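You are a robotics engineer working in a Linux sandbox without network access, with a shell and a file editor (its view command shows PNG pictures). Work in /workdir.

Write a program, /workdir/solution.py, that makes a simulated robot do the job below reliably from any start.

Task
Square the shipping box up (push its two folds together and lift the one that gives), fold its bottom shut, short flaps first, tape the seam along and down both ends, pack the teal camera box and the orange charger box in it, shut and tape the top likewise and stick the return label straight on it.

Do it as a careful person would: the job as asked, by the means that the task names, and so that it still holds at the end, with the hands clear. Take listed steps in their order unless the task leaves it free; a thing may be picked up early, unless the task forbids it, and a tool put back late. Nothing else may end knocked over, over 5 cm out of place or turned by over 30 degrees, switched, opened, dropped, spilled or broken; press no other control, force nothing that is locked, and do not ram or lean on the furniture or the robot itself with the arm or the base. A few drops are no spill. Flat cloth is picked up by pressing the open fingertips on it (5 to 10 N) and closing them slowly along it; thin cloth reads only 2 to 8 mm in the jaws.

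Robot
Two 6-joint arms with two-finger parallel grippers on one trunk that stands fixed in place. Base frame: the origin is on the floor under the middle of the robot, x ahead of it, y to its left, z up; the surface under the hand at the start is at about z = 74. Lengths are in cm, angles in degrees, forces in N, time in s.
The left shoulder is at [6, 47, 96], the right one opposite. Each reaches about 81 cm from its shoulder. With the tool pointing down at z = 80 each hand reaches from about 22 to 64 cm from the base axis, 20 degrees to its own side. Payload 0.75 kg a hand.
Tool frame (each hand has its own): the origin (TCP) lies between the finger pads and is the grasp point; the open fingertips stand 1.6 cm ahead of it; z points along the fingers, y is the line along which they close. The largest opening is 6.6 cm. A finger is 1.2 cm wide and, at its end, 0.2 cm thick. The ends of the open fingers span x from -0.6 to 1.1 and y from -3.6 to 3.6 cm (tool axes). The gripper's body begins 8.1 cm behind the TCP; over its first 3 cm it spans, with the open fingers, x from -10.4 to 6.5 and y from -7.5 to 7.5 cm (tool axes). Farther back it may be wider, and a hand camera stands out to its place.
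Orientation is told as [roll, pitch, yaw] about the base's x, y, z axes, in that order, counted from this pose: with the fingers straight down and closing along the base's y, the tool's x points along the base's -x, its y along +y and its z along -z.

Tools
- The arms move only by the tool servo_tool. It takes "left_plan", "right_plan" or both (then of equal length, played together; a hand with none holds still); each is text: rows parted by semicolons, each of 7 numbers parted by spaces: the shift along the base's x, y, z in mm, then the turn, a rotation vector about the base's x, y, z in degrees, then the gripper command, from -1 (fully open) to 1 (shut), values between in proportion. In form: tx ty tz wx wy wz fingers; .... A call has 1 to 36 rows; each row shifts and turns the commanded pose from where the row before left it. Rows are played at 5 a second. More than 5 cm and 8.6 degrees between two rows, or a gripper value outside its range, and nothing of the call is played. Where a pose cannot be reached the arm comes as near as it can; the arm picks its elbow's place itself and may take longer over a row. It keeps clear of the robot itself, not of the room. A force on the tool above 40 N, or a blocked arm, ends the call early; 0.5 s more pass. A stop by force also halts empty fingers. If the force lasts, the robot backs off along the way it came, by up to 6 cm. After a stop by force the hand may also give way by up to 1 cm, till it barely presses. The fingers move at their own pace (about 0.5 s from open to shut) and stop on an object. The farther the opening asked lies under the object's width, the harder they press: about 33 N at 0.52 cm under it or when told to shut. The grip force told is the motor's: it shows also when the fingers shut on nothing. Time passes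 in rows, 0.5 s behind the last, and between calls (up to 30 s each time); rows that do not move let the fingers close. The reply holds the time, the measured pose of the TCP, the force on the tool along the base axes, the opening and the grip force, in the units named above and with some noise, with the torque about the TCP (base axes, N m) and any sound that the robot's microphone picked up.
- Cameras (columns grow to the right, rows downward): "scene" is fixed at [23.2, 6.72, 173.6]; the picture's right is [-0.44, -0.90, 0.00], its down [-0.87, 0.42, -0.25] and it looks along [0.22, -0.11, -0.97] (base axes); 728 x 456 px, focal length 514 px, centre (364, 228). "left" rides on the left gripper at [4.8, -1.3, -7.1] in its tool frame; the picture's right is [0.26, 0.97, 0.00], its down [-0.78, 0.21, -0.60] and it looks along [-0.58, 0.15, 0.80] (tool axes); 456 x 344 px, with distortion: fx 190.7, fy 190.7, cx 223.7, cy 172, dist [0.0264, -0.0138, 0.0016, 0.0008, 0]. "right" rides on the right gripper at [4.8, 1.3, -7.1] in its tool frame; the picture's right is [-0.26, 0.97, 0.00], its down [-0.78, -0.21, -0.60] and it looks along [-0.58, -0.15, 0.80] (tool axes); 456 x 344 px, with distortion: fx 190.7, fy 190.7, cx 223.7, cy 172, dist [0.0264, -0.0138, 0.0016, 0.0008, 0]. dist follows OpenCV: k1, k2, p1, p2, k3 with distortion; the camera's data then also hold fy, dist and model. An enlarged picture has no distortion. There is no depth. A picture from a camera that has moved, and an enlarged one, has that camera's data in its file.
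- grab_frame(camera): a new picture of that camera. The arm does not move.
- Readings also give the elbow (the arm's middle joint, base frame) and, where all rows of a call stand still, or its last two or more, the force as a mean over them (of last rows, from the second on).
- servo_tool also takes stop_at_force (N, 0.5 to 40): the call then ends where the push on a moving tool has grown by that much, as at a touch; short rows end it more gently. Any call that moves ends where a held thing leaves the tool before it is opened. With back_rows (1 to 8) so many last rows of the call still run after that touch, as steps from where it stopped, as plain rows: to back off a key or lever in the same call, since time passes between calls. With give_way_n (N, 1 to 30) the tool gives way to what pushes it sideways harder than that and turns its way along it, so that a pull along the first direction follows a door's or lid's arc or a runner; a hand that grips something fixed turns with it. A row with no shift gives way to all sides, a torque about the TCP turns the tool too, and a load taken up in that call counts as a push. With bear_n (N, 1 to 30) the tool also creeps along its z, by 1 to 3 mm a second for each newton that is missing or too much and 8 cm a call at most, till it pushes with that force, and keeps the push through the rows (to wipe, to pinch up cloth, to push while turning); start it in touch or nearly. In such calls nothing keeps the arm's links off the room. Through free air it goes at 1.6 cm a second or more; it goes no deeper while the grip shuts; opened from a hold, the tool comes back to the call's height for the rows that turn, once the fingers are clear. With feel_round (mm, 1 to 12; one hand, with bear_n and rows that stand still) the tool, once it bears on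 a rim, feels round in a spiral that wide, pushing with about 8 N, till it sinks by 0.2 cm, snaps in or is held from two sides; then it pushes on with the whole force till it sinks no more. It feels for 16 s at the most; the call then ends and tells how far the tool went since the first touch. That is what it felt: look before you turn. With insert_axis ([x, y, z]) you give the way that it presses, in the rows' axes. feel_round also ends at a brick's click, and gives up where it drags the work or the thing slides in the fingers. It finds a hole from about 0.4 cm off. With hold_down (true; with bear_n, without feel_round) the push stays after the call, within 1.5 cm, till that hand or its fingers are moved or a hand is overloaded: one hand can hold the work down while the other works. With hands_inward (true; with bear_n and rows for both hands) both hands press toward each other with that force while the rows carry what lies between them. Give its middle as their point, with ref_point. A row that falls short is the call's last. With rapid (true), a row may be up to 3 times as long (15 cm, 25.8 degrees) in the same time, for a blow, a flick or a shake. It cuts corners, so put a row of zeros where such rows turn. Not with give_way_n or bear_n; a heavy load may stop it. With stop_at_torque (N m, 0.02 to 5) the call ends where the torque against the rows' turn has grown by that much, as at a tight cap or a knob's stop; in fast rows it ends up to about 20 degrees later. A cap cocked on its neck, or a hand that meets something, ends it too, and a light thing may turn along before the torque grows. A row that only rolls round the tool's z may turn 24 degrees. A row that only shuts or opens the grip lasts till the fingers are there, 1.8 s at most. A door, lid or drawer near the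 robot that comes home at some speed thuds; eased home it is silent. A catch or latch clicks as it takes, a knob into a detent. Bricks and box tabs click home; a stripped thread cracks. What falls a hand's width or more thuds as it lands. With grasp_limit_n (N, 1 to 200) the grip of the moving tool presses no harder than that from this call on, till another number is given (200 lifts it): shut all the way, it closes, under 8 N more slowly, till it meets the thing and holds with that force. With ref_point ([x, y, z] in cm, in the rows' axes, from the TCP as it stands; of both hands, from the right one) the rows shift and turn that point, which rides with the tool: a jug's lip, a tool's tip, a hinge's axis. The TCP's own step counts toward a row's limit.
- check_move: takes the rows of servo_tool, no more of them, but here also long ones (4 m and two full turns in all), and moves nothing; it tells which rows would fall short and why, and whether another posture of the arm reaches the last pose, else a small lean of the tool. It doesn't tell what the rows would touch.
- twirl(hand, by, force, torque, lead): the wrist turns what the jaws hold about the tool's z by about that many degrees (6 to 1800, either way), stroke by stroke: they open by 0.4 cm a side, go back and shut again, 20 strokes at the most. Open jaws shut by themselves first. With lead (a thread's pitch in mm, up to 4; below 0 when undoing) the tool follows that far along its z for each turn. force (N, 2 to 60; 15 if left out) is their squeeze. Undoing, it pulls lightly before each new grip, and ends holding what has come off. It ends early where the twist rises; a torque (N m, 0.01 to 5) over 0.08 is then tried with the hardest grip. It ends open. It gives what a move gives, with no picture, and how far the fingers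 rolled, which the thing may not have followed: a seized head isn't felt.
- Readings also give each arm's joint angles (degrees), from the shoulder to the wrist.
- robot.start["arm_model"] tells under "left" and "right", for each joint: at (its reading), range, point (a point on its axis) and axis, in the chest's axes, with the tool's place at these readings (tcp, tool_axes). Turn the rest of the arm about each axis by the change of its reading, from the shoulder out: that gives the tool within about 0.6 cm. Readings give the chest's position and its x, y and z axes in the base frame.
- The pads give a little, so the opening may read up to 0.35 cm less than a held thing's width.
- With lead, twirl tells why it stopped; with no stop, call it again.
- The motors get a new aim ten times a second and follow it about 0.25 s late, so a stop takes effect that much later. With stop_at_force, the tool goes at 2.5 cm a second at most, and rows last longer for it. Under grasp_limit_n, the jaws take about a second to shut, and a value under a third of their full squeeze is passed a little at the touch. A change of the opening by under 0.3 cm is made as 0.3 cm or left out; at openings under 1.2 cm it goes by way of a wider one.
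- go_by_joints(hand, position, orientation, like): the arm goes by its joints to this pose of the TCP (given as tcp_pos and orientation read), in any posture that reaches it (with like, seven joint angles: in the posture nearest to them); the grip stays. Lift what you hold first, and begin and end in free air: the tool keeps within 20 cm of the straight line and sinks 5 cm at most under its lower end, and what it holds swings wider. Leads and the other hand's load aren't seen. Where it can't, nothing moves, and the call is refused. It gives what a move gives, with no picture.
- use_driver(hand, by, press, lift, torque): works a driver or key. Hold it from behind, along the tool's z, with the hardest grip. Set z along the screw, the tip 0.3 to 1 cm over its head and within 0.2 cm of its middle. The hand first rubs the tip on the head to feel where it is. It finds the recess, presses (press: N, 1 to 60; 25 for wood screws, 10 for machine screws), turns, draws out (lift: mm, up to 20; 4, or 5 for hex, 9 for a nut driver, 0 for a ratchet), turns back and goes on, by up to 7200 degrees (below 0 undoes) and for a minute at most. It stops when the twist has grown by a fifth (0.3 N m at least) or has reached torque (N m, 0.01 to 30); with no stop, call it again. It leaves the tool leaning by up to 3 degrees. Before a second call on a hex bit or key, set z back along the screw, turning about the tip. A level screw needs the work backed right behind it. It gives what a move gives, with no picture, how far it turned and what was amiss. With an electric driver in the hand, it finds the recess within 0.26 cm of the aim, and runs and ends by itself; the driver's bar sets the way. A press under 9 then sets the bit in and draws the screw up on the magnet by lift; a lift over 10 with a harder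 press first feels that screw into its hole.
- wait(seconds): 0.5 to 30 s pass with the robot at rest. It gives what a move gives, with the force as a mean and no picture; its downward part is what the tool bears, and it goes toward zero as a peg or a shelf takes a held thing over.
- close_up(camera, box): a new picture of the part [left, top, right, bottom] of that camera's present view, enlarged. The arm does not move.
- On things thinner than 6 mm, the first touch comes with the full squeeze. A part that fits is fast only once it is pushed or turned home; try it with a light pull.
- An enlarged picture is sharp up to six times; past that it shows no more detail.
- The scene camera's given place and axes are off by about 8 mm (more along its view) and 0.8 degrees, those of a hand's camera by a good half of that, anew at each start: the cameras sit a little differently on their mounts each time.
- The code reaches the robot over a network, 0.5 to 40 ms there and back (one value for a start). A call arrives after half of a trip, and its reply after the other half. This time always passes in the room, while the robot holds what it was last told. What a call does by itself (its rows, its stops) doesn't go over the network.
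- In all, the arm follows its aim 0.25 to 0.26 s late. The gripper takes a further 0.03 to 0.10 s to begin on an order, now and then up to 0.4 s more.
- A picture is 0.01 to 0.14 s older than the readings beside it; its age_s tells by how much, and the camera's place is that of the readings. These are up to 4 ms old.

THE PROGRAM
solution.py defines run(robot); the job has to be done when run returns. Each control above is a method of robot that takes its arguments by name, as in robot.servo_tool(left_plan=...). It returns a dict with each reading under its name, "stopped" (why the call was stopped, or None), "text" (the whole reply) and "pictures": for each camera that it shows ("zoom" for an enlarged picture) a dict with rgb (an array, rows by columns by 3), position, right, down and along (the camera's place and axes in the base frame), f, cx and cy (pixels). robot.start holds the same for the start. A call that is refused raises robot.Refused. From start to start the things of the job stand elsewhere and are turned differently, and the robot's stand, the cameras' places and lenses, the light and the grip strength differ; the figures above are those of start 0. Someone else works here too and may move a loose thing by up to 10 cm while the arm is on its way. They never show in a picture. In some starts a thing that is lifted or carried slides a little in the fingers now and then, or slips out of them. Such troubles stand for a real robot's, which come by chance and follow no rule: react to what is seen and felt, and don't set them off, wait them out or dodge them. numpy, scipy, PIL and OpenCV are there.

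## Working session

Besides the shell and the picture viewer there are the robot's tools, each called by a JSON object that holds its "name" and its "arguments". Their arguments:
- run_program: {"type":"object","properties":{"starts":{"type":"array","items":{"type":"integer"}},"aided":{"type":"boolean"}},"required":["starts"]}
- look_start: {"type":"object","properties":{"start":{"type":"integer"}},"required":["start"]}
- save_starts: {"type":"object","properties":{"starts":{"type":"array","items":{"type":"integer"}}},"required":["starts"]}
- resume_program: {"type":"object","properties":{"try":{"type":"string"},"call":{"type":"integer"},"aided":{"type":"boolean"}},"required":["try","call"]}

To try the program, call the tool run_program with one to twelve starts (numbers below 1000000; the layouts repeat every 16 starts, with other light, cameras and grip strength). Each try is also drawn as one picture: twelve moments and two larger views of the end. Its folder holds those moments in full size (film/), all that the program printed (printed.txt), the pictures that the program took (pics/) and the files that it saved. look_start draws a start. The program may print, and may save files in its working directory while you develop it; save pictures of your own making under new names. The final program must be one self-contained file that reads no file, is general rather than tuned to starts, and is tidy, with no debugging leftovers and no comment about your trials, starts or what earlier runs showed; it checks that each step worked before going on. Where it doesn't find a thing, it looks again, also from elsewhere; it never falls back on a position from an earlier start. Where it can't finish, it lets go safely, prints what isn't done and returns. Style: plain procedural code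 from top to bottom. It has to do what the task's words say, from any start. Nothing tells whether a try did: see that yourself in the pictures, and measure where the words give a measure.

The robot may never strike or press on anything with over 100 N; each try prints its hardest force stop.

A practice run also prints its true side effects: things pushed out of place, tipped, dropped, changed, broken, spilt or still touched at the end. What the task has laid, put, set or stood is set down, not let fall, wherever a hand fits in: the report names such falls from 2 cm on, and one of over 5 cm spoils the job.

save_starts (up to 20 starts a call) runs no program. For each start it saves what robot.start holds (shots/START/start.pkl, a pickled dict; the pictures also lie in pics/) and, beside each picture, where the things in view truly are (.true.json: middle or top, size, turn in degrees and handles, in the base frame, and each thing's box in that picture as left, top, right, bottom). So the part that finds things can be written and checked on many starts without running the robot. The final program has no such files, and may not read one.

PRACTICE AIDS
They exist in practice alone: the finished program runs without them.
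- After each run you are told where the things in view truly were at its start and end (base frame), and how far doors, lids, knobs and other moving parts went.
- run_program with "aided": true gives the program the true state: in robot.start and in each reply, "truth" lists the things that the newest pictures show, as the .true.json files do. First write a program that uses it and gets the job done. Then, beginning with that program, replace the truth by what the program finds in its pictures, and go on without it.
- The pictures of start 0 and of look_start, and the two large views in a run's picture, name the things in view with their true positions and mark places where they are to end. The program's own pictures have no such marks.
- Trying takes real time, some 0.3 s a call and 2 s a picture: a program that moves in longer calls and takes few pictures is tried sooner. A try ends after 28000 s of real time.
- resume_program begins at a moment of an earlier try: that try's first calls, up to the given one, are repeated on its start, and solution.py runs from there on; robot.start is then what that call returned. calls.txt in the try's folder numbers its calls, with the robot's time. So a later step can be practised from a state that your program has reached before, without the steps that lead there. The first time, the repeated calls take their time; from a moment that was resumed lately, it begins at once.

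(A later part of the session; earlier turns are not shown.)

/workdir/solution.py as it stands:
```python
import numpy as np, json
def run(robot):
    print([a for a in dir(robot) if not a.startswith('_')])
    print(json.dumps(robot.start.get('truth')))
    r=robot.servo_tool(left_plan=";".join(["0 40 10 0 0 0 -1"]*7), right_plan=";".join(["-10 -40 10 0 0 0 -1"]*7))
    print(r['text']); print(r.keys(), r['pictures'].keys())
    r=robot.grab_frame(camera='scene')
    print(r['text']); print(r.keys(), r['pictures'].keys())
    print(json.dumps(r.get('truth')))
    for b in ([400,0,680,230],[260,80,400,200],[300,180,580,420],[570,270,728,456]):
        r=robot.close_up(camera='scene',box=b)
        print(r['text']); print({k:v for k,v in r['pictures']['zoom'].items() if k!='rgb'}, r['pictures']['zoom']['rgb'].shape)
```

{"name": "run_program", "arguments": {"starts": [8], "aided": true}}

```text
start 8: the program ran to its end; ended at 2 s after 6 calls; force stops 0; side effects: none; picture: runs/002_start8/film.png
truly, at the start (base frame, cm): shipping box middle [41.5, -21.5, 74.2], turned -90.0 degrees; teal camera box middle [39.5, 7.5, 76.1], turned -90.0 degrees; shipping box inside top [37.0, -21.5, 82.3], turned -90.0 degrees; orange charger box middle [31.6, 2.5, 75.7], turned -109.0 degrees; return label middle [53.9, 7.5, 81.5], turned -90.0 degrees; shipping box back wall middle [41.5, -37.5, 75.1], turned to 178.0 degrees (shut 90.0, open 0.0); shipping box back bottom flap middle [32.4, -37.5, 75.1], turned to 0.0 degrees (shut 90.0, open 0.0); shipping box back top flap middle [50.6, -37.5, 75.1], turned to 0.0 degrees (shut 90.0, open 0.0); shipping box left wall middle [41.5, -18.5, 74.8], turned to 2.0 degrees (shut 90.0, open 0.0);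 shipping box front bottom flap middle [32.4, -21.5, 74.2], turned to 0.0 degrees (shut 90.0, open 0.0); shipping box front top flap middle [50.6, -21.5, 74.2], turned to 0.0 degrees (shut 90.0, open 0.0); shipping box left bottom flap middle [32.8, -18.5, 74.8], turned to 0.0 degrees (shut 90.0, open 0.0); shipping box left top flap middle [50.2, -18.5, 74.8], turned to 0.0 degrees (shut 90.0, open 0.0); shipping box leaflet middle [73.5, -25.5, 87.3], turned -90.0 degrees; red tape gun middle [44.5, -60.5, 76.9], turned 10.0 degrees; label feeder middle [56.5, 7.5, 77.7], turned -90.0 degrees
truly, at the end (base frame, cm): shipping box middle [41.5, -21.5, 74.2], turned -90.0 degrees; teal camera box middle [39.5, 7.5, 76.1], turned -90.0 degrees; shipping box inside top [37.0, -21.5, 82.3], turned -90.0 degrees; orange charger box middle [31.6, 2.5, 75.7], turned -109.0 degrees; return label middle [53.9, 7.5, 81.5], turned -90.0 degrees; red tape gun middle [44.5, -60.5, 76.9], turned 10.0 degrees; shipping box right bottom flap middle [32.8, -40.5, 74.5], turned to -0.0 degrees (shut 90.0, open 0.0); shipping box right wall middle [41.5, -40.5, 74.5], turned to 2.0 degrees (shut 90.0, open 0.0); shipping box back bottom flap middle [32.4, -37.5, 75.1], turned to 0.0 degrees (shut 90.0, open 0.0); shipping box back wall middle [41.5, -37.5, 75.1], turned to 178.0 degrees (shut 90.0, open 0.0); shipping box back top flap middle [50.6, -37.5, 75.1], turned to 0.0 degrees (shut 90.0, open 0.0)
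truly, parts that move: shipping box back wall turns from 90 (shut) to 0 (open) degrees: 178 at the start, 178 to 178 on the way, 178 at the end; shipping box back bottom flap turns from 90 (shut) to 0 (open) degrees: 0 at the start, 0 to 0 on the way, 0 at the end; shipping box back top flap turns from 90 (shut) to 0 (open) degrees: 0 at the start, 0 to 0 on the way, 0 at the end; shipping box left wall turns from 90 (shut) to 0 (open) degrees: 2 at the start, 2 to 2 on the way, 2 at the end; shipping box front bottom flap turns from 90 (shut) to 0 (open) degrees: 0 at the start, 0 to 0 on the way, 0 at the end; shipping box front top flap turns from 90 (shut) to 0 (open) degrees: 0 at the start, 0 to 0 on the way, 0 at the end; shipping box left bottom flap turns from 90 (shut) to 0 (open) degrees: 0 at the start, 0 to 0 on the way, 0 at the end; shipping box left top flap turns from 90 (shut) to 0 (open) degrees: 0 at the start, 0 to 0 on the way, 0 at the end
oot_top_z": [74.0, 74.3]}, {"name": "teal camera box", "centre": [39.5, 7.5, 76.1], "size": [11.5, 5.0, 4.2], "yaw": -90.0, "tilt": 0, "foot_top_z": [74.0, 78.2]}, {"name": "shipping box inside", "top": [37.0, -21.5, 82.3], "size": [20.8, 14.8], "yaw": -90.0}, {"name": "orange charger box", "centre": [31.6, 2.5, 75.7], "size": [9.0, 5.0, 3.4], "yaw": -109.0, "tilt": 0, "foot_top_z": [74.0, 77.4]}, {"name": "return label", "centre": [53.9, 7.5, 81.5], "size": [7.6, 11.4, 0.0], "yaw": -90.0, "tilt": 0, "foot_top_z": [81.4, 81.6]}, {"name": "red tape gun", "centre": [44.5, -60.5, 76.9], "size": [30.7, 12.5, 5.8], "yaw": 10.0, "tilt": 0, "foot_top_z": [74.0, 79.8], "handles": [[35.6, -63.8, 76.9]]}, {"name": "shipping box back bottom flap", "centre": [32.4, -37.5, 75.1], "handles": [[29.1, -41.1, 75.1]], "moves": "turns",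 "axis": [0.0, -1.0, 0.0], "pivot": [36.4, -37.5, 75.1], "now": 0.0, "shut_open": [90.0, 0.0]}, {"name": "shipping box back wall", "centre": [41.5, -37.5, 75.1], "moves": "turns", "axis": [-1.0, 0.0, 0.0], "pivot": [41.5, -48.5, 74.9], "now": 178.0, "shut_open": [90.0, 0.0]}, {"name": "shipping box back top flap", "centre": [50.6, -37.5, 75.1], "handles": [[53.9, -37.5, 75.1]], "moves": "turns", "axis": [0.0, 1.0, 0.0], "pivot": [46.6, -37.5, 75.1], "now": 0.0, "shut_open": [90.0, 0.0]}]
1.98 times; it has an f, cx and cy of its own
{'position': array([  7.47, -28.74, 167.99]), 'right': array([ 0.4527, -0.8917,  0.    ]), 'down': array([-0.8037, -0.4081, -0.433 ]), 'along': array([ 0.3861,  0.196 , -0.9014]), 'f': 1059.7, 'cx': 15.1, 'cy': 452.0, 'age_s': 0.02} (456, 728, 3)
3.80 times; it has an f, cx and cy of its own
{'position': array([  7.47, -28.74, 167.99]), 'right': array([ 0.4527, -0.8917,  0.    ]), 'down': array([-0.8037, -0.4081, -0.433 ]), 'along': array([ 0.3861,  0.196 , -0.9014]), 'f': 2031.2, 'cx': 493.2, 'cy': 562.4, 'age_s': 0.026} (456, 728, 3)
1.90 times; it has an f, cx and cy of its own
{'position': array([  7.47, -28.74, 167.99]), 'right': array([ 0.4527, -0.8917,  0.    ]), 'down': array([-0.8037, -0.4081, -0.433 ]), 'along': array([ 0.3861,  0.196 , -0.9014]), 'f': 1015.6, 'cx': 219.6, 'cy': 91.2, 'age_s': 0.033} (456, 728, 3)
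2.45 times; it has an f, cx and cy of its own
{'position': array([  7.47, -28.74, 167.99]), 'right': array([ 0.4527, -0.8917,  0.    ]), 'down': array([-0.8037, -0.4081, -0.433 ]), 'along': array([ 0.3861,  0.196 , -0.9014]), 'f': 1310.4, 'cx': -164.4, 'cy': -103.0, 'age_s': 0.03} (456, 728, 3)
```

```bash
cd /workdir; ls -R runs; cat runs/002_start8/calls.txt; cut -c1-400 runs/002_start8/printed.txt | head -80
```

```text
runs:
002_start8

runs/002_start8:
calls.txt
film
film.png
pics
printed.txt
solution.py

runs/002_start8/film:
00_0s.png
01_0s.png
02_0s.png
03_2s.png
04_2s.png
05_2s.png
06_2s.png
07_2s.png
08_2s.png
09_2s.png
10_2s.png
11_2s.png

runs/002_start8/pics:
000_left.json
000_left.png
000_right.json
000_right.png
000_scene.json
000_scene.png
002_scene.json
002_scene.png
003_zoom.json
003_zoom.png
004_zoom.json
004_zoom.png
005_zoom.json
005_zoom.png
006_zoom.json
006_zoom.png
1 1.9 s servo_tool
2 2.0 s grab_frame
3 2.0 s close_up
4 2.0 s close_up
5 2.1 s close_up
6 2.1 s close_up
['Refused', 'start']
[{"name": "shipping box", "centre": [41.5, -21.5, 74.2], "size": [22.0, 10.1, 0.4], "yaw": -90.0, "tilt": 0, "foot_top_z": [74.0, 74.3]}, {"name": "teal camera box", "centre": [39.5, 7.5, 76.1], "size": [11.5, 5.0, 4.2], "yaw": -90.0, "tilt": 0, "foot_top_z": [74.0, 78.2]}, {"name": "shipping box inside", "top": [37.0, -21.5, 82.3], "size": [20.8, 14.8], "yaw": -90.0}, {"name": "orange charger box
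clock: 1.9
left_tcp_pos: [28.81, 32.99, 115.1]
left_orientation: [0.2, 0.5, -0.1]
left_contact_force: [6.1, -4.2, 5.4]
left_wrist_torque: [-0.01, -0.21, 0.01]
left_width: 6.6
left_grasp_force: 0.1
left_joint angles: [31.5, -14.6, 0.0, 88.1, 0.1, 107.1, 31.3]
left_elbow: [4.4, 48.0, 126.5]
right_tcp_pos: [34.09, -59.74, 110.11]
right_orientation: [0.4, 0.8, -0.3]
right_contact_force: [-4.3, 1.9, -5.4]
right_wrist_torque: [-0.14, -0.2, 0.0]
right_width: 6.6
right_grasp_force: 0.1
right_joint angles: [-24.5, -8.6, 0.0, 91.9, 0.1, 97.7, -24.2]
right_elbow: [7.3, -47.59, 126.6]
left joints allow a turn about the tool's z of: [200.0, -140.0]
right joints allow a turn about the tool's z of: [200.0, -150.0]
chest position: [-0.01, -0.0, 95.98]
chest axes: [[1.0, 0.0, 0.0], [0.0, 1.0, 0.0], [0.0, 0.0, 1.0]]
dict_keys(['stopped', 'text', 'clock', 'left_tcp_pos', 'left_orientation', 'left_contact_force', 'left_wrist_torque', 'left_width', 'left_grasp_force', 'left_joint angles', 'left_elbow', 'right_tcp_pos', 'right_orientation', 'right_contact_force', 'right_wrist_torque', 'right_width', 'right_grasp_force', 'right_joint angles', 'right_elbow', "left joints allow a turn about the tool's z of", "right 
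taken
dict_keys(['stopped', 'text', 'taken', 'truth', 'pictures']) dict_keys(['scene'])
[{"name": "shipping box", "centre": [41.5, -21.5, 74.2], "size": [22.0, 10.1, 0.4], "yaw": -90.0, "tilt": 0, "foot_top_z": [74.0, 74.3]}, {"name": "teal camera box", "centre": [39.5, 7.5, 76.1], "size": [11.5, 5.0, 4.2], "yaw": -90.0, "tilt": 0, "foot_top_z": [74.0, 78.2]}, {"name": "shipping box inside", "top": [37.0, -21.5, 82.3], "size": [20.8, 14.8], "yaw": -90.0}, {"name": "orange charger box
1.98 times; it has an f, cx and cy of its own
{'position': array([  7.47, -28.74, 167.99]), 'right': array([ 0.4527, -0.8917,  0.    ]), 'down': array([-0.8037, -0.4081, -0.433 ]), 'along': array([ 0.3861,  0.196 , -0.9014]), 'f': 1059.7, 'cx': 15.1, 'cy': 452.0, 'age_s': 0.02} (456, 728, 3)
3.80 times; it has an f, cx and cy of its own
{'position': array([  7.47, -28.74, 167.99]), 'right': array([ 0.4527, -0.8917,  0.    ]), 'down': array([-0.8037, -0.4081, -0.433 ]), 'along': array([ 0.3861,  0.196 , -0.9014]), 'f': 2031.2, 'cx': 493.2, 'cy': 562.4, 'age_s': 0.026} (456, 728, 3)
1.90 times; it has an f, cx and cy of its own
{'position': array([  7.47, -28.74, 167.99]), 'right': array([ 0.4527, -0.8917,  0.    ]), 'down': array([-0.8037, -0.4081, -0.433 ]), 'along': array([ 0.3861,  0.196 , -0.9014]), 'f': 1015.6, 'cx': 219.6, 'cy': 91.2, 'age_s': 0.033} (456, 728, 3)
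2.45 times; it has an f, cx and cy of its own
{'position': array([  7.47, -28.74, 167.99]), 'right': array([ 0.4527, -0.8917,  0.    ]), 'down': array([-0.8037, -0.4081, -0.433 ]), 'along': array([ 0.3861,  0.196 , -0.9014]), 'f': 1310.4, 'cx': -164.4, 'cy': -103.0, 'age_s': 0.03} (456, 728, 3)
```

View /workdir/runs/002_start8/film.png

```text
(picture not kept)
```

```bash
cd /workdir; cat > mont.py <<'EOF'
import sys
from PIL import Image, ImageDraw
# usage: mont.py out cols scale files...
out=sys.argv[1]; cols=int(sys.argv[2]); sc=float(sys.argv[3]); fs=sys.argv[4:]
ims=[Image.open(f).convert('RGB') for f in fs]
ims=[i.resize((int(i.width*sc),int(i.height*sc)),Image.LANCZOS) for i in ims]
w=max(i.width for i in ims); h=max(i.height for i in ims)
rows=(len(ims)+cols-1)//cols
W=Image.new('RGB',(w*cols,h*rows))
for k,i in enumerate(ims):
    W.paste(i,((k%cols)*w,(k//cols)*h))
    d=ImageDraw.Draw(W); t=fs[k].split('/')[-1][:-4]; d.rectangle([(k%cols)*w,(k//cols)*h,(k%cols)*w+6*len(t)+4,(k//cols)*h+12],fill=(0,0,0)); d.text(((k%cols)*w+2,(k//cols)*h),t,fill=(255,255,0))
W.save(out)
EOF
python3 mont.py pics/m.png 2 1 runs/002_start8/pics/00[3-6]_zoom.png; grep -n "pictures" runs/002_start8/printed.txt | cut -c380-700
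```

```text
he tool's z of", "right joints allow a turn about the tool's z of", 'chest position', 'chest axes', 'truth', 'pictures']) dict_keys([])
```

View /workdir/pics/m.png

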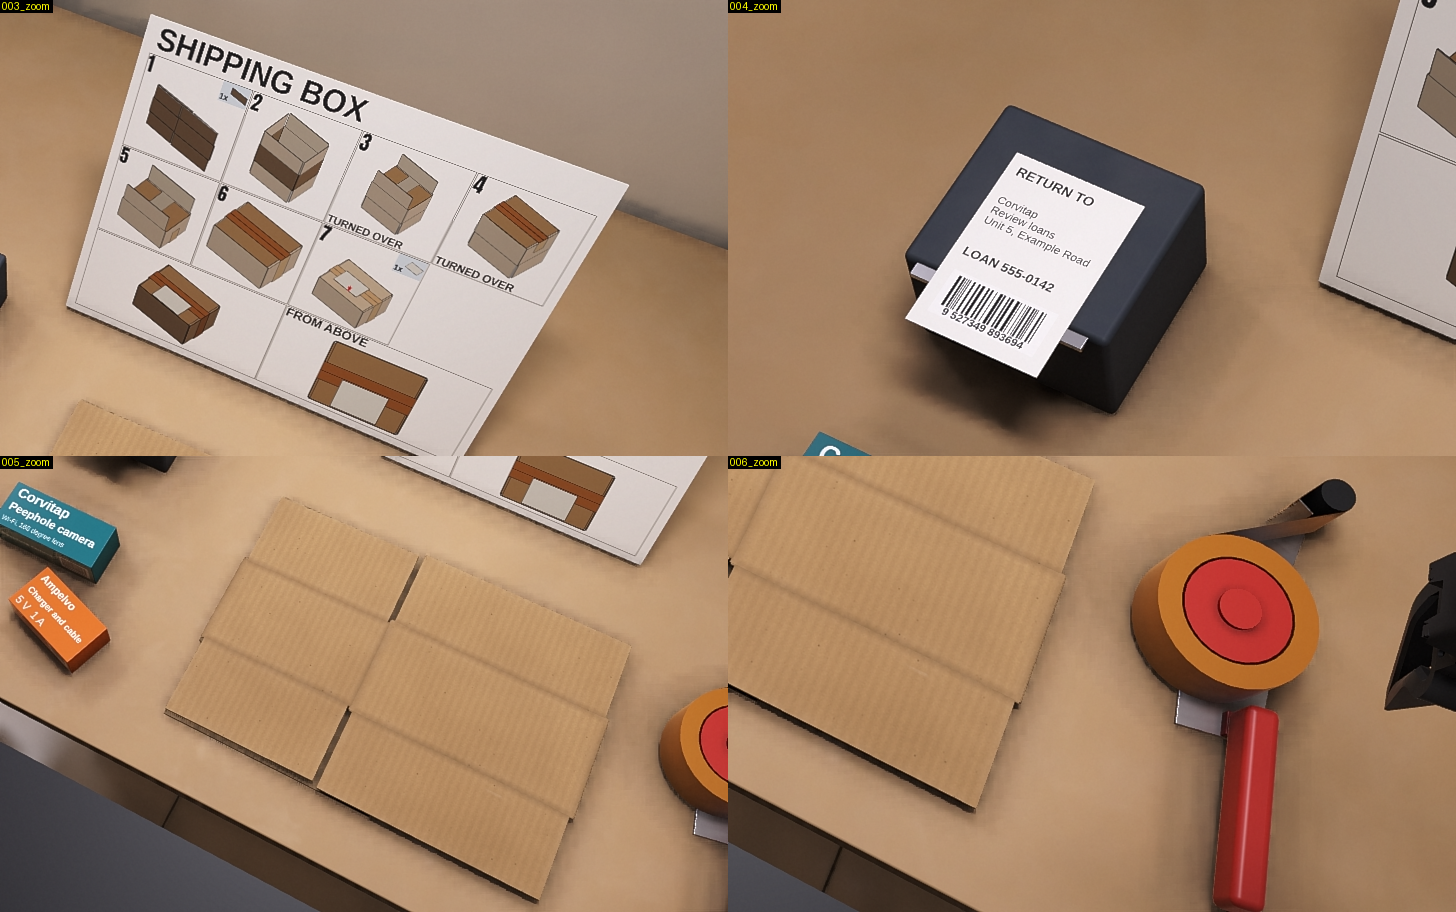

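```bash
cd /workdir; mkdir -p dev; cat > dev/lib0.py <<'EOF'
import json, math, os, time
import numpy as np, cv2
from scipy.spatial.transform import Rotation as Rot
np.set_printoptions(precision=2, suppress=True, linewidth=200)
R0 = np.diag([-1., 1., -1.])
G = {}
def rpy(r, p, y): return Rot.from_euler('xyz', [r, p, y], degrees=True).as_matrix() @ R0
def torpy(R): return Rot.from_matrix(R @ R0.T).as_euler('xyz', degrees=True)
def rot(axis, deg):
    a = np.array(axis, float); return Rot.from_rotvec(a/np.linalg.norm(a)*np.radians(deg)).as_matrix()
def unit(v):
    v = np.array(v, float); return v/np.linalg.norm(v)
def frame(z, x=None, y=None):
    z = unit(z)
    if y is not None:
        y = np.array(y, float); y = unit(y - z*(y@z)); x = np.cross(y, z)
    else:
        x = np.array(x, float); x = unit(x - z*(x@z)); y = np.cross(z, x)
    return np.column_stack([x, y, z])
def init(robot):
    G['robot'] = robot; G['r'] = robot.start; G['n'] = 0
    G['cmd'] = {h: meas(h) for h in ('left', 'right')}
    G['grip'] = {h: -1. for h in ('left', 'right')}
    if STATE:
        G['n'] = STATE['n']; G['grip'] = STATE['grip']
        G['cmd'] = {h: (np.array(STATE['cmd'][h][0]), np.array(STATE['cmd'][h][1])) for h in ('left', 'right')}
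def mark(tag=''):
    print('STATE', tag, json.dumps({'n': G['n'], 'grip': G['grip'], 'cmd': {h: [G['cmd'][h][0].tolist(), G['cmd'][h][1].tolist()] for h in G['cmd']}}))
def meas(h):
    r = G['r']; return np.array(r[h+'_tcp_pos'], float), rpy(*r[h+'_orientation'])
def call(name, **kw):
    r = getattr(G['robot'], name)(**kw); G['n'] += 1
    if 'left_tcp_pos' in r: G['r'] = r
    G['last'] = r
    return r
def show(tag='', hands=('left', 'right')):
    r = G['r']
    for h in hands:
        p, R = meas(h); c, Rc = G['cmd'][h]
        print(f"[{G['n']}] {tag} t={r['clock']} {h[0].upper()} p={p} e={p-c} rpy={np.array(r[h+'_orientation'])} eR={np.degrees(Rot.from_matrix(R@Rc.T).as_rotvec())} F={r[h+'_contact_force']} w={r[h+'_width']} g={r[h+'_grasp_force']}", r['stopped'] or '')
    for l in r['text'].split('\n'):
        k = l.split(':')[0]
        if not (k.startswith(('left', 'right', 'chest', 'clock'))): print('    >>', l)
def rows_to(h, p, R, n, g):
    c, Rc = G['cmd'][h]
    d = (np.array(p, float)-c)*10/n; w = np.degrees(Rot.from_matrix(R@Rc.T).as_rotvec())/n
    G['cmd'][h] = (np.array(p, float), R); G['grip'][h] = g
    return [list(d)+list(w)+[g]]*n
def fmt(rows): return ';'.join(' '.join(f'{v:.3f}' for v in r) for r in rows)
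def path(step=3., turn=7., quiet=False, **kw):
    """left=[(p,R,g),...], right=[...]"""
    plans = {h: kw.pop(h) for h in ('left', 'right') if h in kw}
    rows = {h: [] for h in plans}
    for i in range(max(len(v) for v in plans.values())):
        n = 1; T = {}
        for h, v in plans.items():
            w = tuple(v[min(i, len(v)-1)])+(None, None); c, Rc = G['cmd'][h]
            p = c if w[0] is None else np.array(w[0], float); R = Rc if w[1] is None else w[1]; g = G['grip'][h] if w[2] is None else w[2]
            T[h] = (p, R, g)
            n = max(n, math.ceil(np.linalg.norm(p-c)/step-1e-6), math.ceil(np.degrees(Rot.from_matrix(R@Rc.T).magnitude())/turn-1e-6))
        for h in plans: rows[h] += rows_to(h, T[h][0], T[h][1], n, T[h][2])
    N = len(next(iter(rows.values())))
    for a in range(0, N, 36):
        r = call('servo_tool', **{h+'_plan': fmt(rows[h][a:a+36]) for h in rows}, **kw)
        if r['stopped']:
            if not quiet: show('STOP', tuple(plans))
            for h in rows: G['cmd'][h] = meas(h)
            return r
    if not quiet: show('', tuple(plans))
    return r
def go(h, p=None, R=None, g=None, **kw): return path(**{h: [(p, R, g)]}, **kw)
def rel(h, d, **kw): return go(h, G['cmd'][h][0]+np.array(d, float), **kw)
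def grip(h, g, n=4, **kw): return path(**{h: [(None, None, g)]*n}, **kw)
def wd(w): return 1-2*w/6.6
def snap(cam='scene'):
    r = call('grab_frame', camera=cam); print(f"[{G['n']}] pic {cam}"); return r['pictures'][cam]
def project(pic, P):
    d = np.array(P, float)-pic['position']
    return np.stack([d@pic['right']/(d@pic['along'])*pic['f']+pic['cx'], d@pic['down']/(d@pic['along'])*pic['f']+pic['cy']], -1)
def campic(cam):
    if cam == 'scene': return G['scene']
    p, R = meas(cam); s = 1 if cam == 'right' else -1
    return {'position': p+R@[4.8, 1.3*s, -7.1], 'right': R@[-.26*s, .97, 0], 'down': R@[-.78, -.21*s, -.6], 'along': R@[-.58, -.15*s, .8], 'f': 190.7, 'cx': 223.7, 'cy': 172}
def zoom(cam, P, rad):
    pic = campic(cam); u, v = project(pic, P); s = rad*pic['f']/((np.array(P)-pic['position'])@pic['along'])
    W, H = (728, 456) if cam == 'scene' else (456, 344)
    b = [max(0, u-s*W/H), max(0, v-s), min(W, u+s*W/H), min(H, v+s)]
    r = call('close_up', camera=cam, box=[int(x) for x in b]); print(f"[{G['n']}] zoom {cam}"); return r['pictures']['zoom']
def truth(r=None):
    return {t['name']: t for t in (r or G['last']).get('truth', [])}
def lookpose(h, eye, target, up):
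    """tool pose that puts the hand camera at eye, looking at target, picture's up toward up"""
    s = 1 if h == 'right' else -1
    C = frame([-.58, -.15*s, .8], y=[-.78, -.21*s, -.6])
    Wd = frame(np.array(target, float)-eye, y=-np.array(up, float))
    R = Wd@C.T
    return np.array(eye)-R@[4.8, 1.3*s, -7.1], R
EOF
cat > build.py <<'EOF'
#!/usr/bin/env python3
"""build.py exp.py [try tag]  -> solution.py = lib + state + exp"""
import sys,re,json,pickle,glob
exp=open(sys.argv[1]).read()
state='None'
if len(sys.argv)>2:
    d=glob.glob(f'runs/{sys.argv[2]}*')[0]
    L=[l for l in open(d+'/printed.txt') if l.startswith('STATE '+(sys.argv[3]+' ' if len(sys.argv)>3 else ''))]
    s=L[-1]; state=s[s.index('{'):].strip(); print(d.split('/')[1],'call',json.loads(state)['n'])
    state='json.loads('+repr(state)+')'
m=re.search(r'#START (\d+)',exp); sc=''
if m:
    p=pickle.load(open(f'shots/{m.group(1)}/start.pkl','rb'))['pictures']['scene']
    sc="G['scene']={"+",".join(f"'{k}':np.array({v.tolist()})" if hasattr(v,'tolist') else f"'{k}':{v}" for k,v in p.items() if k!='rgb')+"}\n"
libs=re.search(r'#LIBS (.*)',exp); libs=libs.group(1).split() if libs else ['lib0']
open('solution.py','w').write("".join(open(f'dev/{l}.py').read() for l in libs)+'\nSTATE='+state+'\n'+sc+exp)
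EOF
cat > dev/e1.py <<'EOF'
#START 8
def run(robot):
    init(robot)
    print(os.getcwd(), os.listdir('.'))
    go('left',[28,33,112]); 
    # leaflet
    go('right',[52,-26,106],rpy(0,-25,0)); snap('right')
    for P in ([73.5,-15,93],[73.5,-36,93],[69,-15,82],[69,-36,82]):
        zoom('right',P,8)
    go('right',[44,-58,100],rpy(0,0,0)); snap('right')
    go('right',[50,-58,92],rpy(0,30,0)); snap('right'); zoom('right',[56,-58,77],6); zoom('right',[43,-58,77],6)
    # from the left side
    go('right',[50,-50,92],rpy(0,0,-90)); snap('right'); zoom('right',[56,-58,77],6); zoom('right',[43,-58,77],6)
    go('right',[50,-47,84],rpy(0,-20,-90)); snap('right'); zoom('right',[56,-58,77],6); zoom('right',[43,-58,77],6)
    go('right',[48,-47,95],rpy(0,0,0)); 
    go('right',[50,-66,92],rpy(0,0,90)); snap('right'); zoom('right',[56,-58,77],6); zoom('right',[43,-58,77],6)
    mark()
EOF
python3 build.py dev/e1.py
```

```text
(no output)
```

{"name": "run_program", "arguments": {"starts": [8]}}

```text
start 8: the program ran to its end; ended at 20 s after 26 calls; force stops 0; side effects: none; picture: runs/003_start8/film.png
truly, at the start (base frame, cm): shipping box middle [41.5, -21.5, 74.2], turned -90.0 degrees; teal camera box middle [39.5, 7.5, 76.1], turned -90.0 degrees; shipping box inside top [37.0, -21.5, 82.3], turned -90.0 degrees; orange charger box middle [31.6, 2.5, 75.7], turned -109.0 degrees; return label middle [53.9, 7.5, 81.5], turned -90.0 degrees; shipping box back wall middle [41.5, -37.5, 75.1], turned to 178.0 degrees (shut 90.0, open 0.0); shipping box back bottom flap middle [32.4, -37.5, 75.1], turned to 0.0 degrees (shut 90.0, open 0.0); shipping box back top flap middle [50.6, -37.5, 75.1], turned to 0.0 degrees (shut 90.0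, open 0.0); shipping box left wall middle [41.5, -18.5, 74.8], turned to 2.0 degrees (shut 90.0, open 0.0); shipping box front bottom flap middle [32.4, -21.5, 74.2], turned to 0.0 degrees (shut 90.0, open 0.0); shipping box front top flap middle [50.6, -21.5, 74.2], turned to 0.0 degrees (shut 90.0, open 0.0); shipping box left bottom flap middle [32.8, -18.5, 74.8], turned to 0.0 degrees (shut 90.0, open 0.0); shipping box left top flap middle [50.2, -18.5, 74.8], turned to 0.0 degrees (shut 90.0, open 0.0); shipping box leaflet middle [73.5, -25.5, 87.3], turned -90.0 degrees; red tape gun middle [44.5, -60.5, 76.9], turned 10.0 degrees; label feeder middle [56.5, 7.5, 77.7], turned -90.0 degrees
truly, at the end (base frame, cm): shipping box middle [41.5, -21.5, 74.2], turned -90.0 degrees; teal camera box middle [39.5, 7.5, 76.1], turned -90.0 degrees; shipping box inside top [37.0, -21.5, 82.3], turned -90.0 degrees; orange charger box middle [31.6, 2.5, 75.7], turned -109.0 degrees; return label middle [53.9, 7.5, 81.5], turned -90.0 degrees; red tape gun middle [44.5, -60.5, 76.9], turned 10.0 degrees; shipping box right top flap middle [50.2, -40.5, 74.5], turned to -0.0 degrees (shut 90.0, open 0.0); shipping box right wall middle [41.5, -40.5, 74.5], turned to 2.0 degrees (shut 90.0, open 0.0); shipping box back top flap middle [50.6, -37.5, 75.1], turned to 0.0 degrees (shut 90.0, open 0.0); shipping box back wall middle [41.5, -37.5, 75.1], turned to 178.0 degrees (shut 90.0, open 0.0); shipping box back bottom flap middle [32.4, -37.5, 75.1], turned to 0.0 degrees (shut 90.0, open 0.0)
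truly, parts that move: shipping box back wall turns from 90 (shut) to 0 (open) degrees: 178 at the start, 178 to 178 on the way, 178 at the end; shipping box back bottom flap turns from 90 (shut) to 0 (open) degrees: 0 at the start, 0 to 0 on the way, 0 at the end; shipping box back top flap turns from 90 (shut) to 0 (open) degrees: 0 at the start, 0 to 0 on the way, 0 at the end; shipping box left wall turns from 90 (shut) to 0 (open) degrees: 2 at the start, 2 to 2 on the way, 2 at the end; shipping box front bottom flap turns from 90 (shut) to 0 (open) degrees: 0 at the start, 0 to 0 on the way, 0 at the end; shipping box front top flap turns from 90 (shut) to 0 (open) degrees: 0 at the start, 0 to 0 on the way, 0 at the end; shipping box left bottom flap turns from 90 (shut) to 0 (open) degrees: 0 at the start, 0 to 0 on the way, 0 at the end; shipping box left top flap turns from 90 (shut) to 0 (open) degrees: 0 at the start, 0 to 0 on the way, 0 at the end
/workdir/runs/003_start8 ['.link', 'solution.py', 'printed.txt', 'pics']
[1]  t=2.6 L p=[ 28.2   33.15 112.64] e=[0.2  0.15 0.64] rpy=[ 0.   0.4 -0.2] eR=[-0.8  -0.1   0.11] F=[6.1, -4.5, 4.6] w=6.6 g=0.1 
[2]  t=4.1 R p=[ 51.91 -26.15 105.72] e=[-0.09 -0.15 -0.28] rpy=[ -0.3 -24.4   0.2] eR=[-0.27  0.6   0.07] F=[-9.1, -5.1, -3.1] w=6.6 g=0.0 
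[3] pic right
[4] zoom right
[5] zoom right
[6] zoom right
[7] zoom right
[8]  t=7.3 R p=[ 44.04 -57.91 100.02] e=[0.04 0.09 0.02] rpy=[ 0.5 -0.4 -0.2] eR=[ 0.5 -0.4 -0.2] F=[-8.1, 2.9, -3.3] w=6.6 g=0.1 
[9] pic right
[10]  t=8.9 R p=[ 49.94 -58.17  91.95] e=[-0.06 -0.17 -0.05] rpy=[ 0.9 29.7  0.3] eR=[ 0.78 -0.3  -0.15] F=[-14.8, 3.1, -0.5] w=6.6 g=0.1 
[11] pic right
[12] zoom right
[13] zoom right
[14]  t=12.3 R p=[ 49.79 -50.07  91.27] e=[-0.21 -0.07 -0.73] rpy=[ -1.6  -0.6 -89.7] eR=[-0.6   1.6   0.29] F=[13.5, -0.9, -1.9] w=6.6 g=0.1 
[15] pic right
[16] zoom right
[17] zoom right
[18]  t=13.5 R p=[ 49.78 -46.91  84.24] e=[-0.22  0.09  0.24] rpy=[ -0.2 -20.6 -89.7] eR=[-0.6   0.19  0.23] F=[1.6, -0.9, 4.1] w=6.6 g=0.2 
[19] pic right
[20] zoom right
[21] zoom right
[22]  t=17.0 R p=[ 47.69 -47.07  94.25] e=[-0.31 -0.07 -0.75] rpy=[0.2 1.  0.1] eR=[0.2 1.  0.1] F=[0.0, 0.3, -3.9] w=6.6 g=0.1 
[23]  t=20.1 R p=[ 49.88 -65.86  92.08] e=[-0.12  0.14  0.08] rpy=[ 1.4 -1.2 89.8] eR=[ 1.2   1.4  -0.19] F=[-10.5, 4.4, -0.8] w=6.6 g=0.1 
[24] pic right
[25] zoom right
[26] zoom right
STATE  {"n": 26, "grip": {"left": -1.0, "right": -1.0}, "cmd": {"left": [[28.0, 33.0, 112.0], [[-0.9999482158335473, 0.005357293242849495, -0.008652459789888127], [0.005235764461960769, 0.9998881796354177, 0.014007676319419052], [0.008726535498373935, 0.01396164870210047, -0.9998644507850626]]], "right": [[50.0, -66.0, 92.0], [[-2.220446049250313e-16, -1.0, 0.0], [-1.0, 2.220446049250313e-16, 0.0], [0.0, 0.0, -1.0]]]}}
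```

```bash
cd /workdir; cd runs/003_start8/pics; python3 ../../../mont.py ../../../pics/m.png 4 1 00[4-7]_zoom.png 009_right.png 011_right.png 012_zoom.png 013_zoom.png 015_right.png 016_zoom.png 017_zoom.png 019_right.png 020_zoom.png 021_zoom.png 025_zoom.png 026_zoom.png
```

```text
Traceback (most recent call last):
  File "/workdir/runs/003_start8/pics/../../../mont.py", line 5, in <module>
    ims=[Image.open(f).convert('RGB') for f in fs]
         ~~~~~~~~~~^^^
    fp = builtins.open(filename, "rb")
FileNotFoundError: [Errno 2] No such file or directory: '009_right.png'
```

View /workdir/pics/m.png

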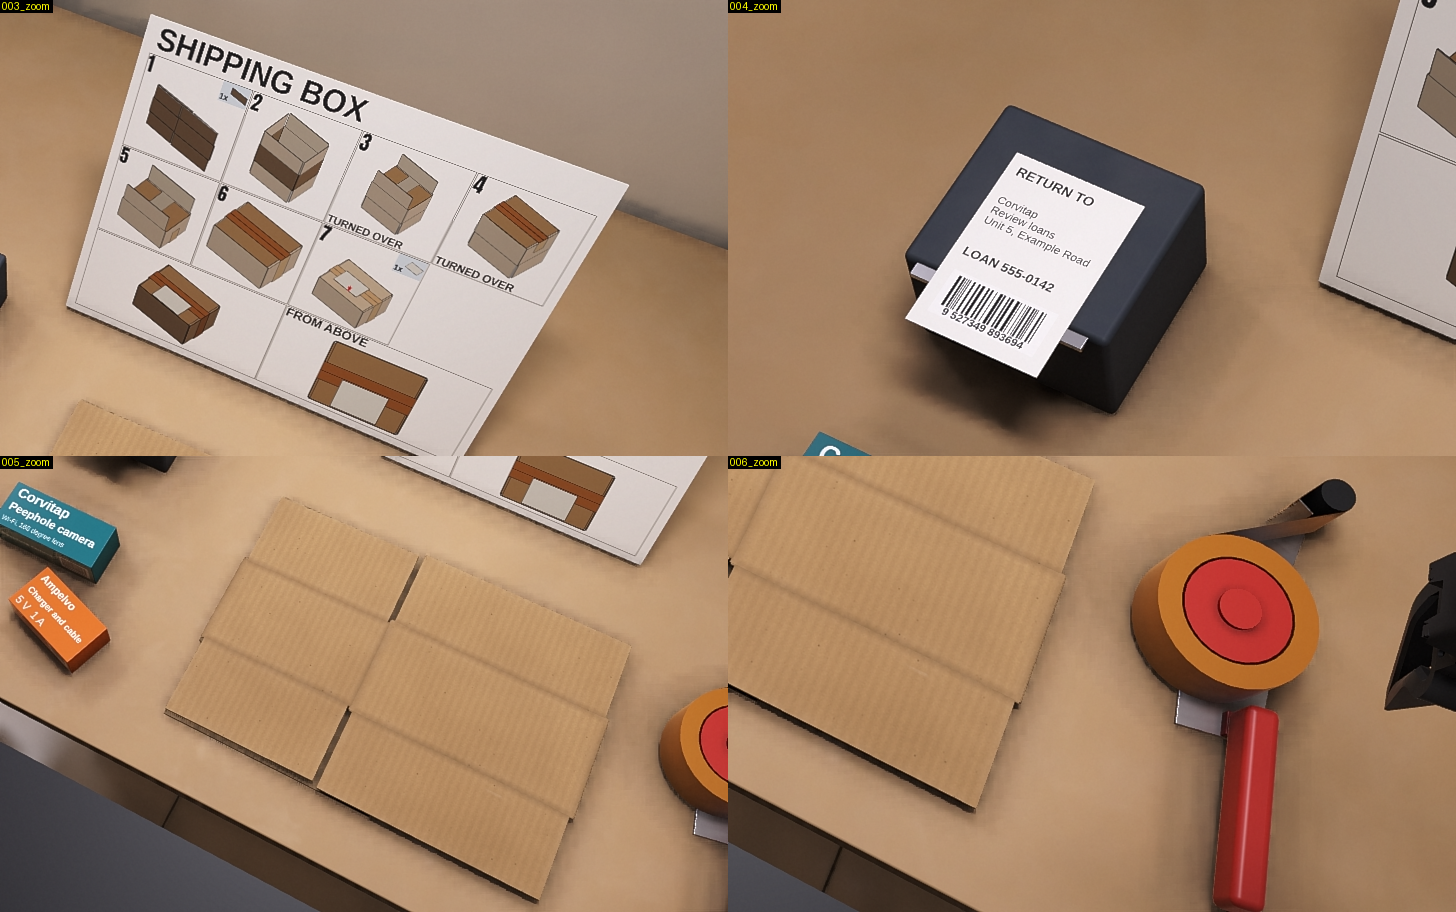

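```bash
cd /workdir; ls runs/003_start8/pics/*.png | xargs -n1 basename | tr '\n' ' '; python3 mont.py pics/m.png 4 1 $(ls runs/003_start8/pics/*.png | tail -n +4 | head -20)
```

```text
000_left.png 000_right.png 000_scene.png 003_right.png 004_zoom.png 005_zoom.png 006_zoom.png 007_zoom.png 010_right.png 012_right.png 013_zoom.png 014_zoom.png 017_right.png 018_zoom.png 019_zoom.png 021_right.png 022_zoom.png 023_zoom.png 027_right.png 028_zoom.png 029_zoom.png 
```

View /workdir/pics/m.png

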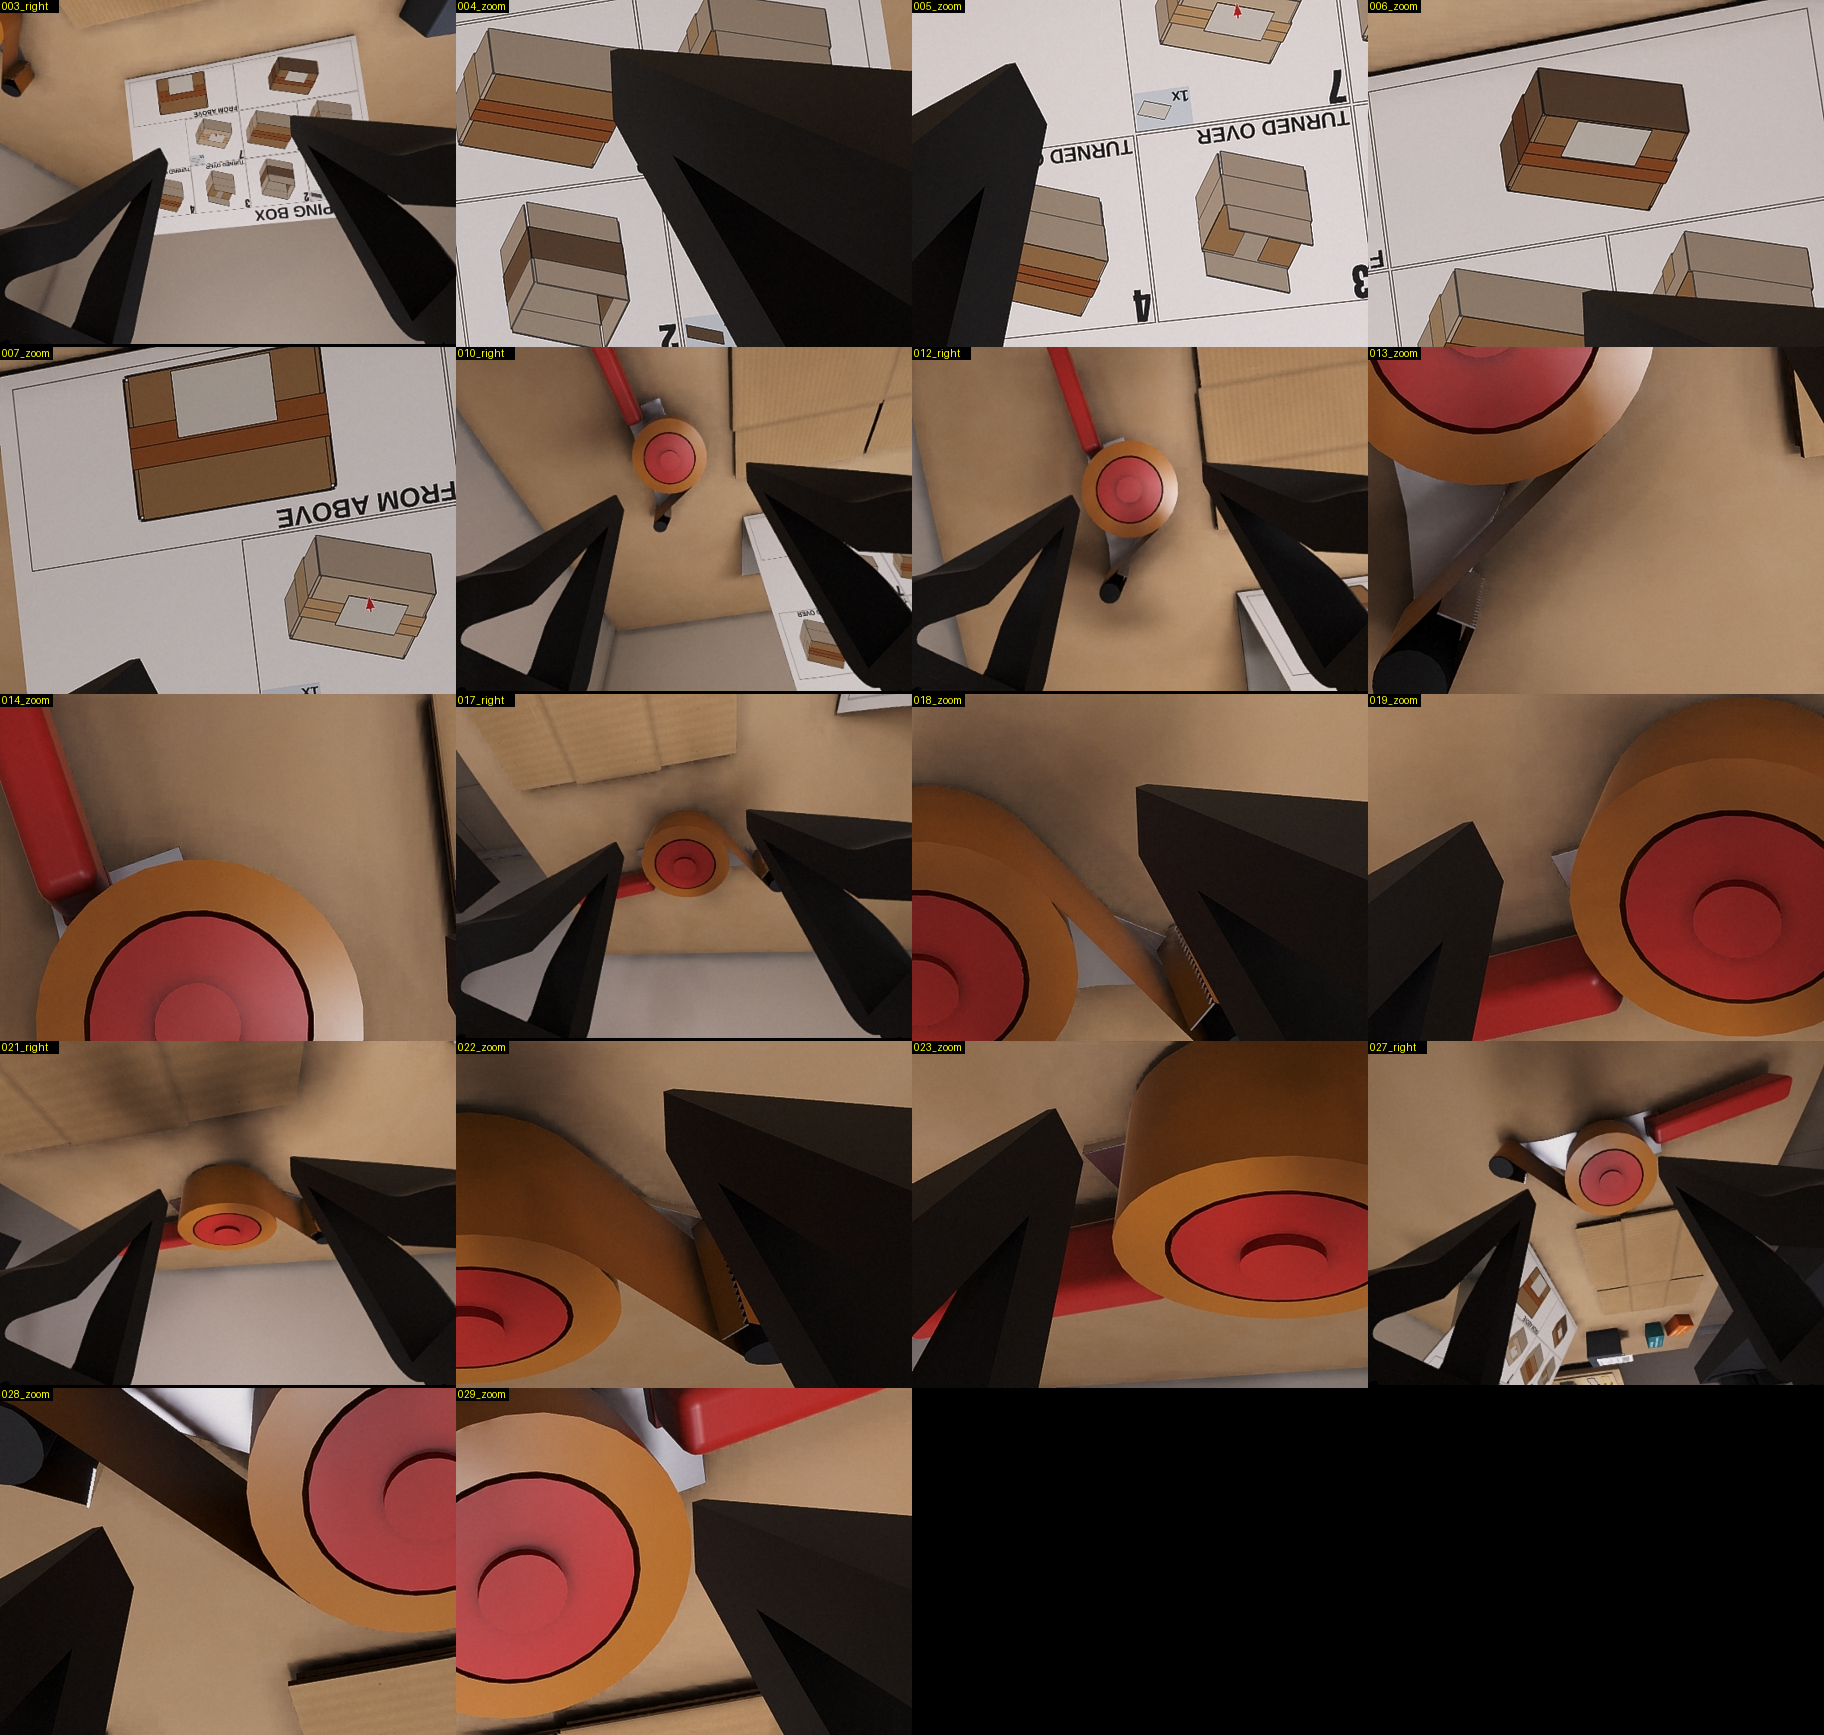

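```bash
cd /workdir; cat runs/003_start8/calls.txt | tr '\n' ';'
```

```text
1 2.6 s servo_tool;2 4.1 s servo_tool;3 4.1 s grab_frame;4 4.2 s close_up;5 4.2 s close_up;6 4.2 s close_up;7 4.3 s close_up;8 7.3 s servo_tool;9 7.3 s grab_frame;10 8.9 s servo_tool;11 8.9 s grab_frame;12 8.9 s close_up;13 9.0 s close_up;14 12.3 s servo_tool;15 12.3 s grab_frame;16 12.4 s close_up;17 12.4 s close_up;18 13.5 s servo_tool;19 13.6 s grab_frame;20 13.6 s close_up;21 13.6 s close_up;22 17.0 s servo_tool;23 20.1 s servo_tool;24 20.1 s grab_frame;25 20.2 s close_up;26 20.2 s close_up;
```

```bash
cd /workdir; cat >> dev/lib0.py <<'EOF'
def save(pic, tag):
    name = f"p{G['n']:03d}_{tag}"
    cv2.imwrite(name+'.png', pic['rgb'][..., ::-1])
    json.dump({k: (v.tolist() if hasattr(v, 'tolist') else v) for k, v in pic.items() if k != 'rgb'}, open(name+'.json', 'w'))
    return pic
def snap(cam='scene', tag=''): return save(call('grab_frame', camera=cam)['pictures'][cam], cam[0]+tag)
_zoom = zoom
def zoom(cam, P, rad, tag=''): return save(_zoom(cam, P, rad), 'z'+cam[0]+tag)
def tr(names=('shipping box',)):
    T = truth(); s = ''
    for n, t in T.items():
        if n in names: s += f" | {n[:8]} c={t['centre']} yaw={t['yaw']} tilt={t['tilt']} sz={t['size']} z={t['foot_top_z']}"
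    for n, t in T.items():
        if 'now' in t: s += ' '+''.join(w[0].upper() if i == 0 else w[0] for i, w in enumerate(n.replace('back','kack').split()[2:])).replace('f','')+f"={t['now']:.0f}"
        if n.endswith('inside'): s += f" in={t['top']},{t['yaw']}"
    print('      T', s)
EOF
sed -i 's/; print(f"\[{G\[.n.\]}\] zoom {cam}")//' dev/lib0.py
cat > dev/e2.py <<'EOF'
#START 8
def tip(p,R): return np.array(p,float)-1.6*R[:,2]
def run(robot):
    init(robot)
    # gun from above
    go('left',[28,33,112])
    p,R=lookpose('right',[57,-57,93],[57,-57,74],[-1,0,0]); go('right',p,R); snap('right'); zoom('right',[57.5,-57.5,78],4)
    p,R=lookpose('right',[42,-60,100],[42,-60,74],[-1,0,0]); go('right',p,R); snap('right'); 
    RL=frame([0,-np.sin(np.radians(45)),-np.cos(np.radians(45))],x=[-1,0,0])
    a=np.radians(55); RR=frame([0,np.sin(a),-np.cos(a)],x=[-1,0,0])
    # lower finger of right is -y side
    def rt(p,R): return tip(p,R)+3.3*R[:,1]
    path(left=[(tip([41.5,-9,90],RL),RL,1)],right=[(rt([41.5,-50,92],RR),RR,-1)])
    path(left=[(tip([41.5,-9,76],RL),RL,1)],right=[(rt([41.5,-50,80],RR),RR,-1)]); zoom('scene',[41.5,-30,75],22)
    mark()
EOF
python3 build.py dev/e2.py
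```

```text
(no output)
```

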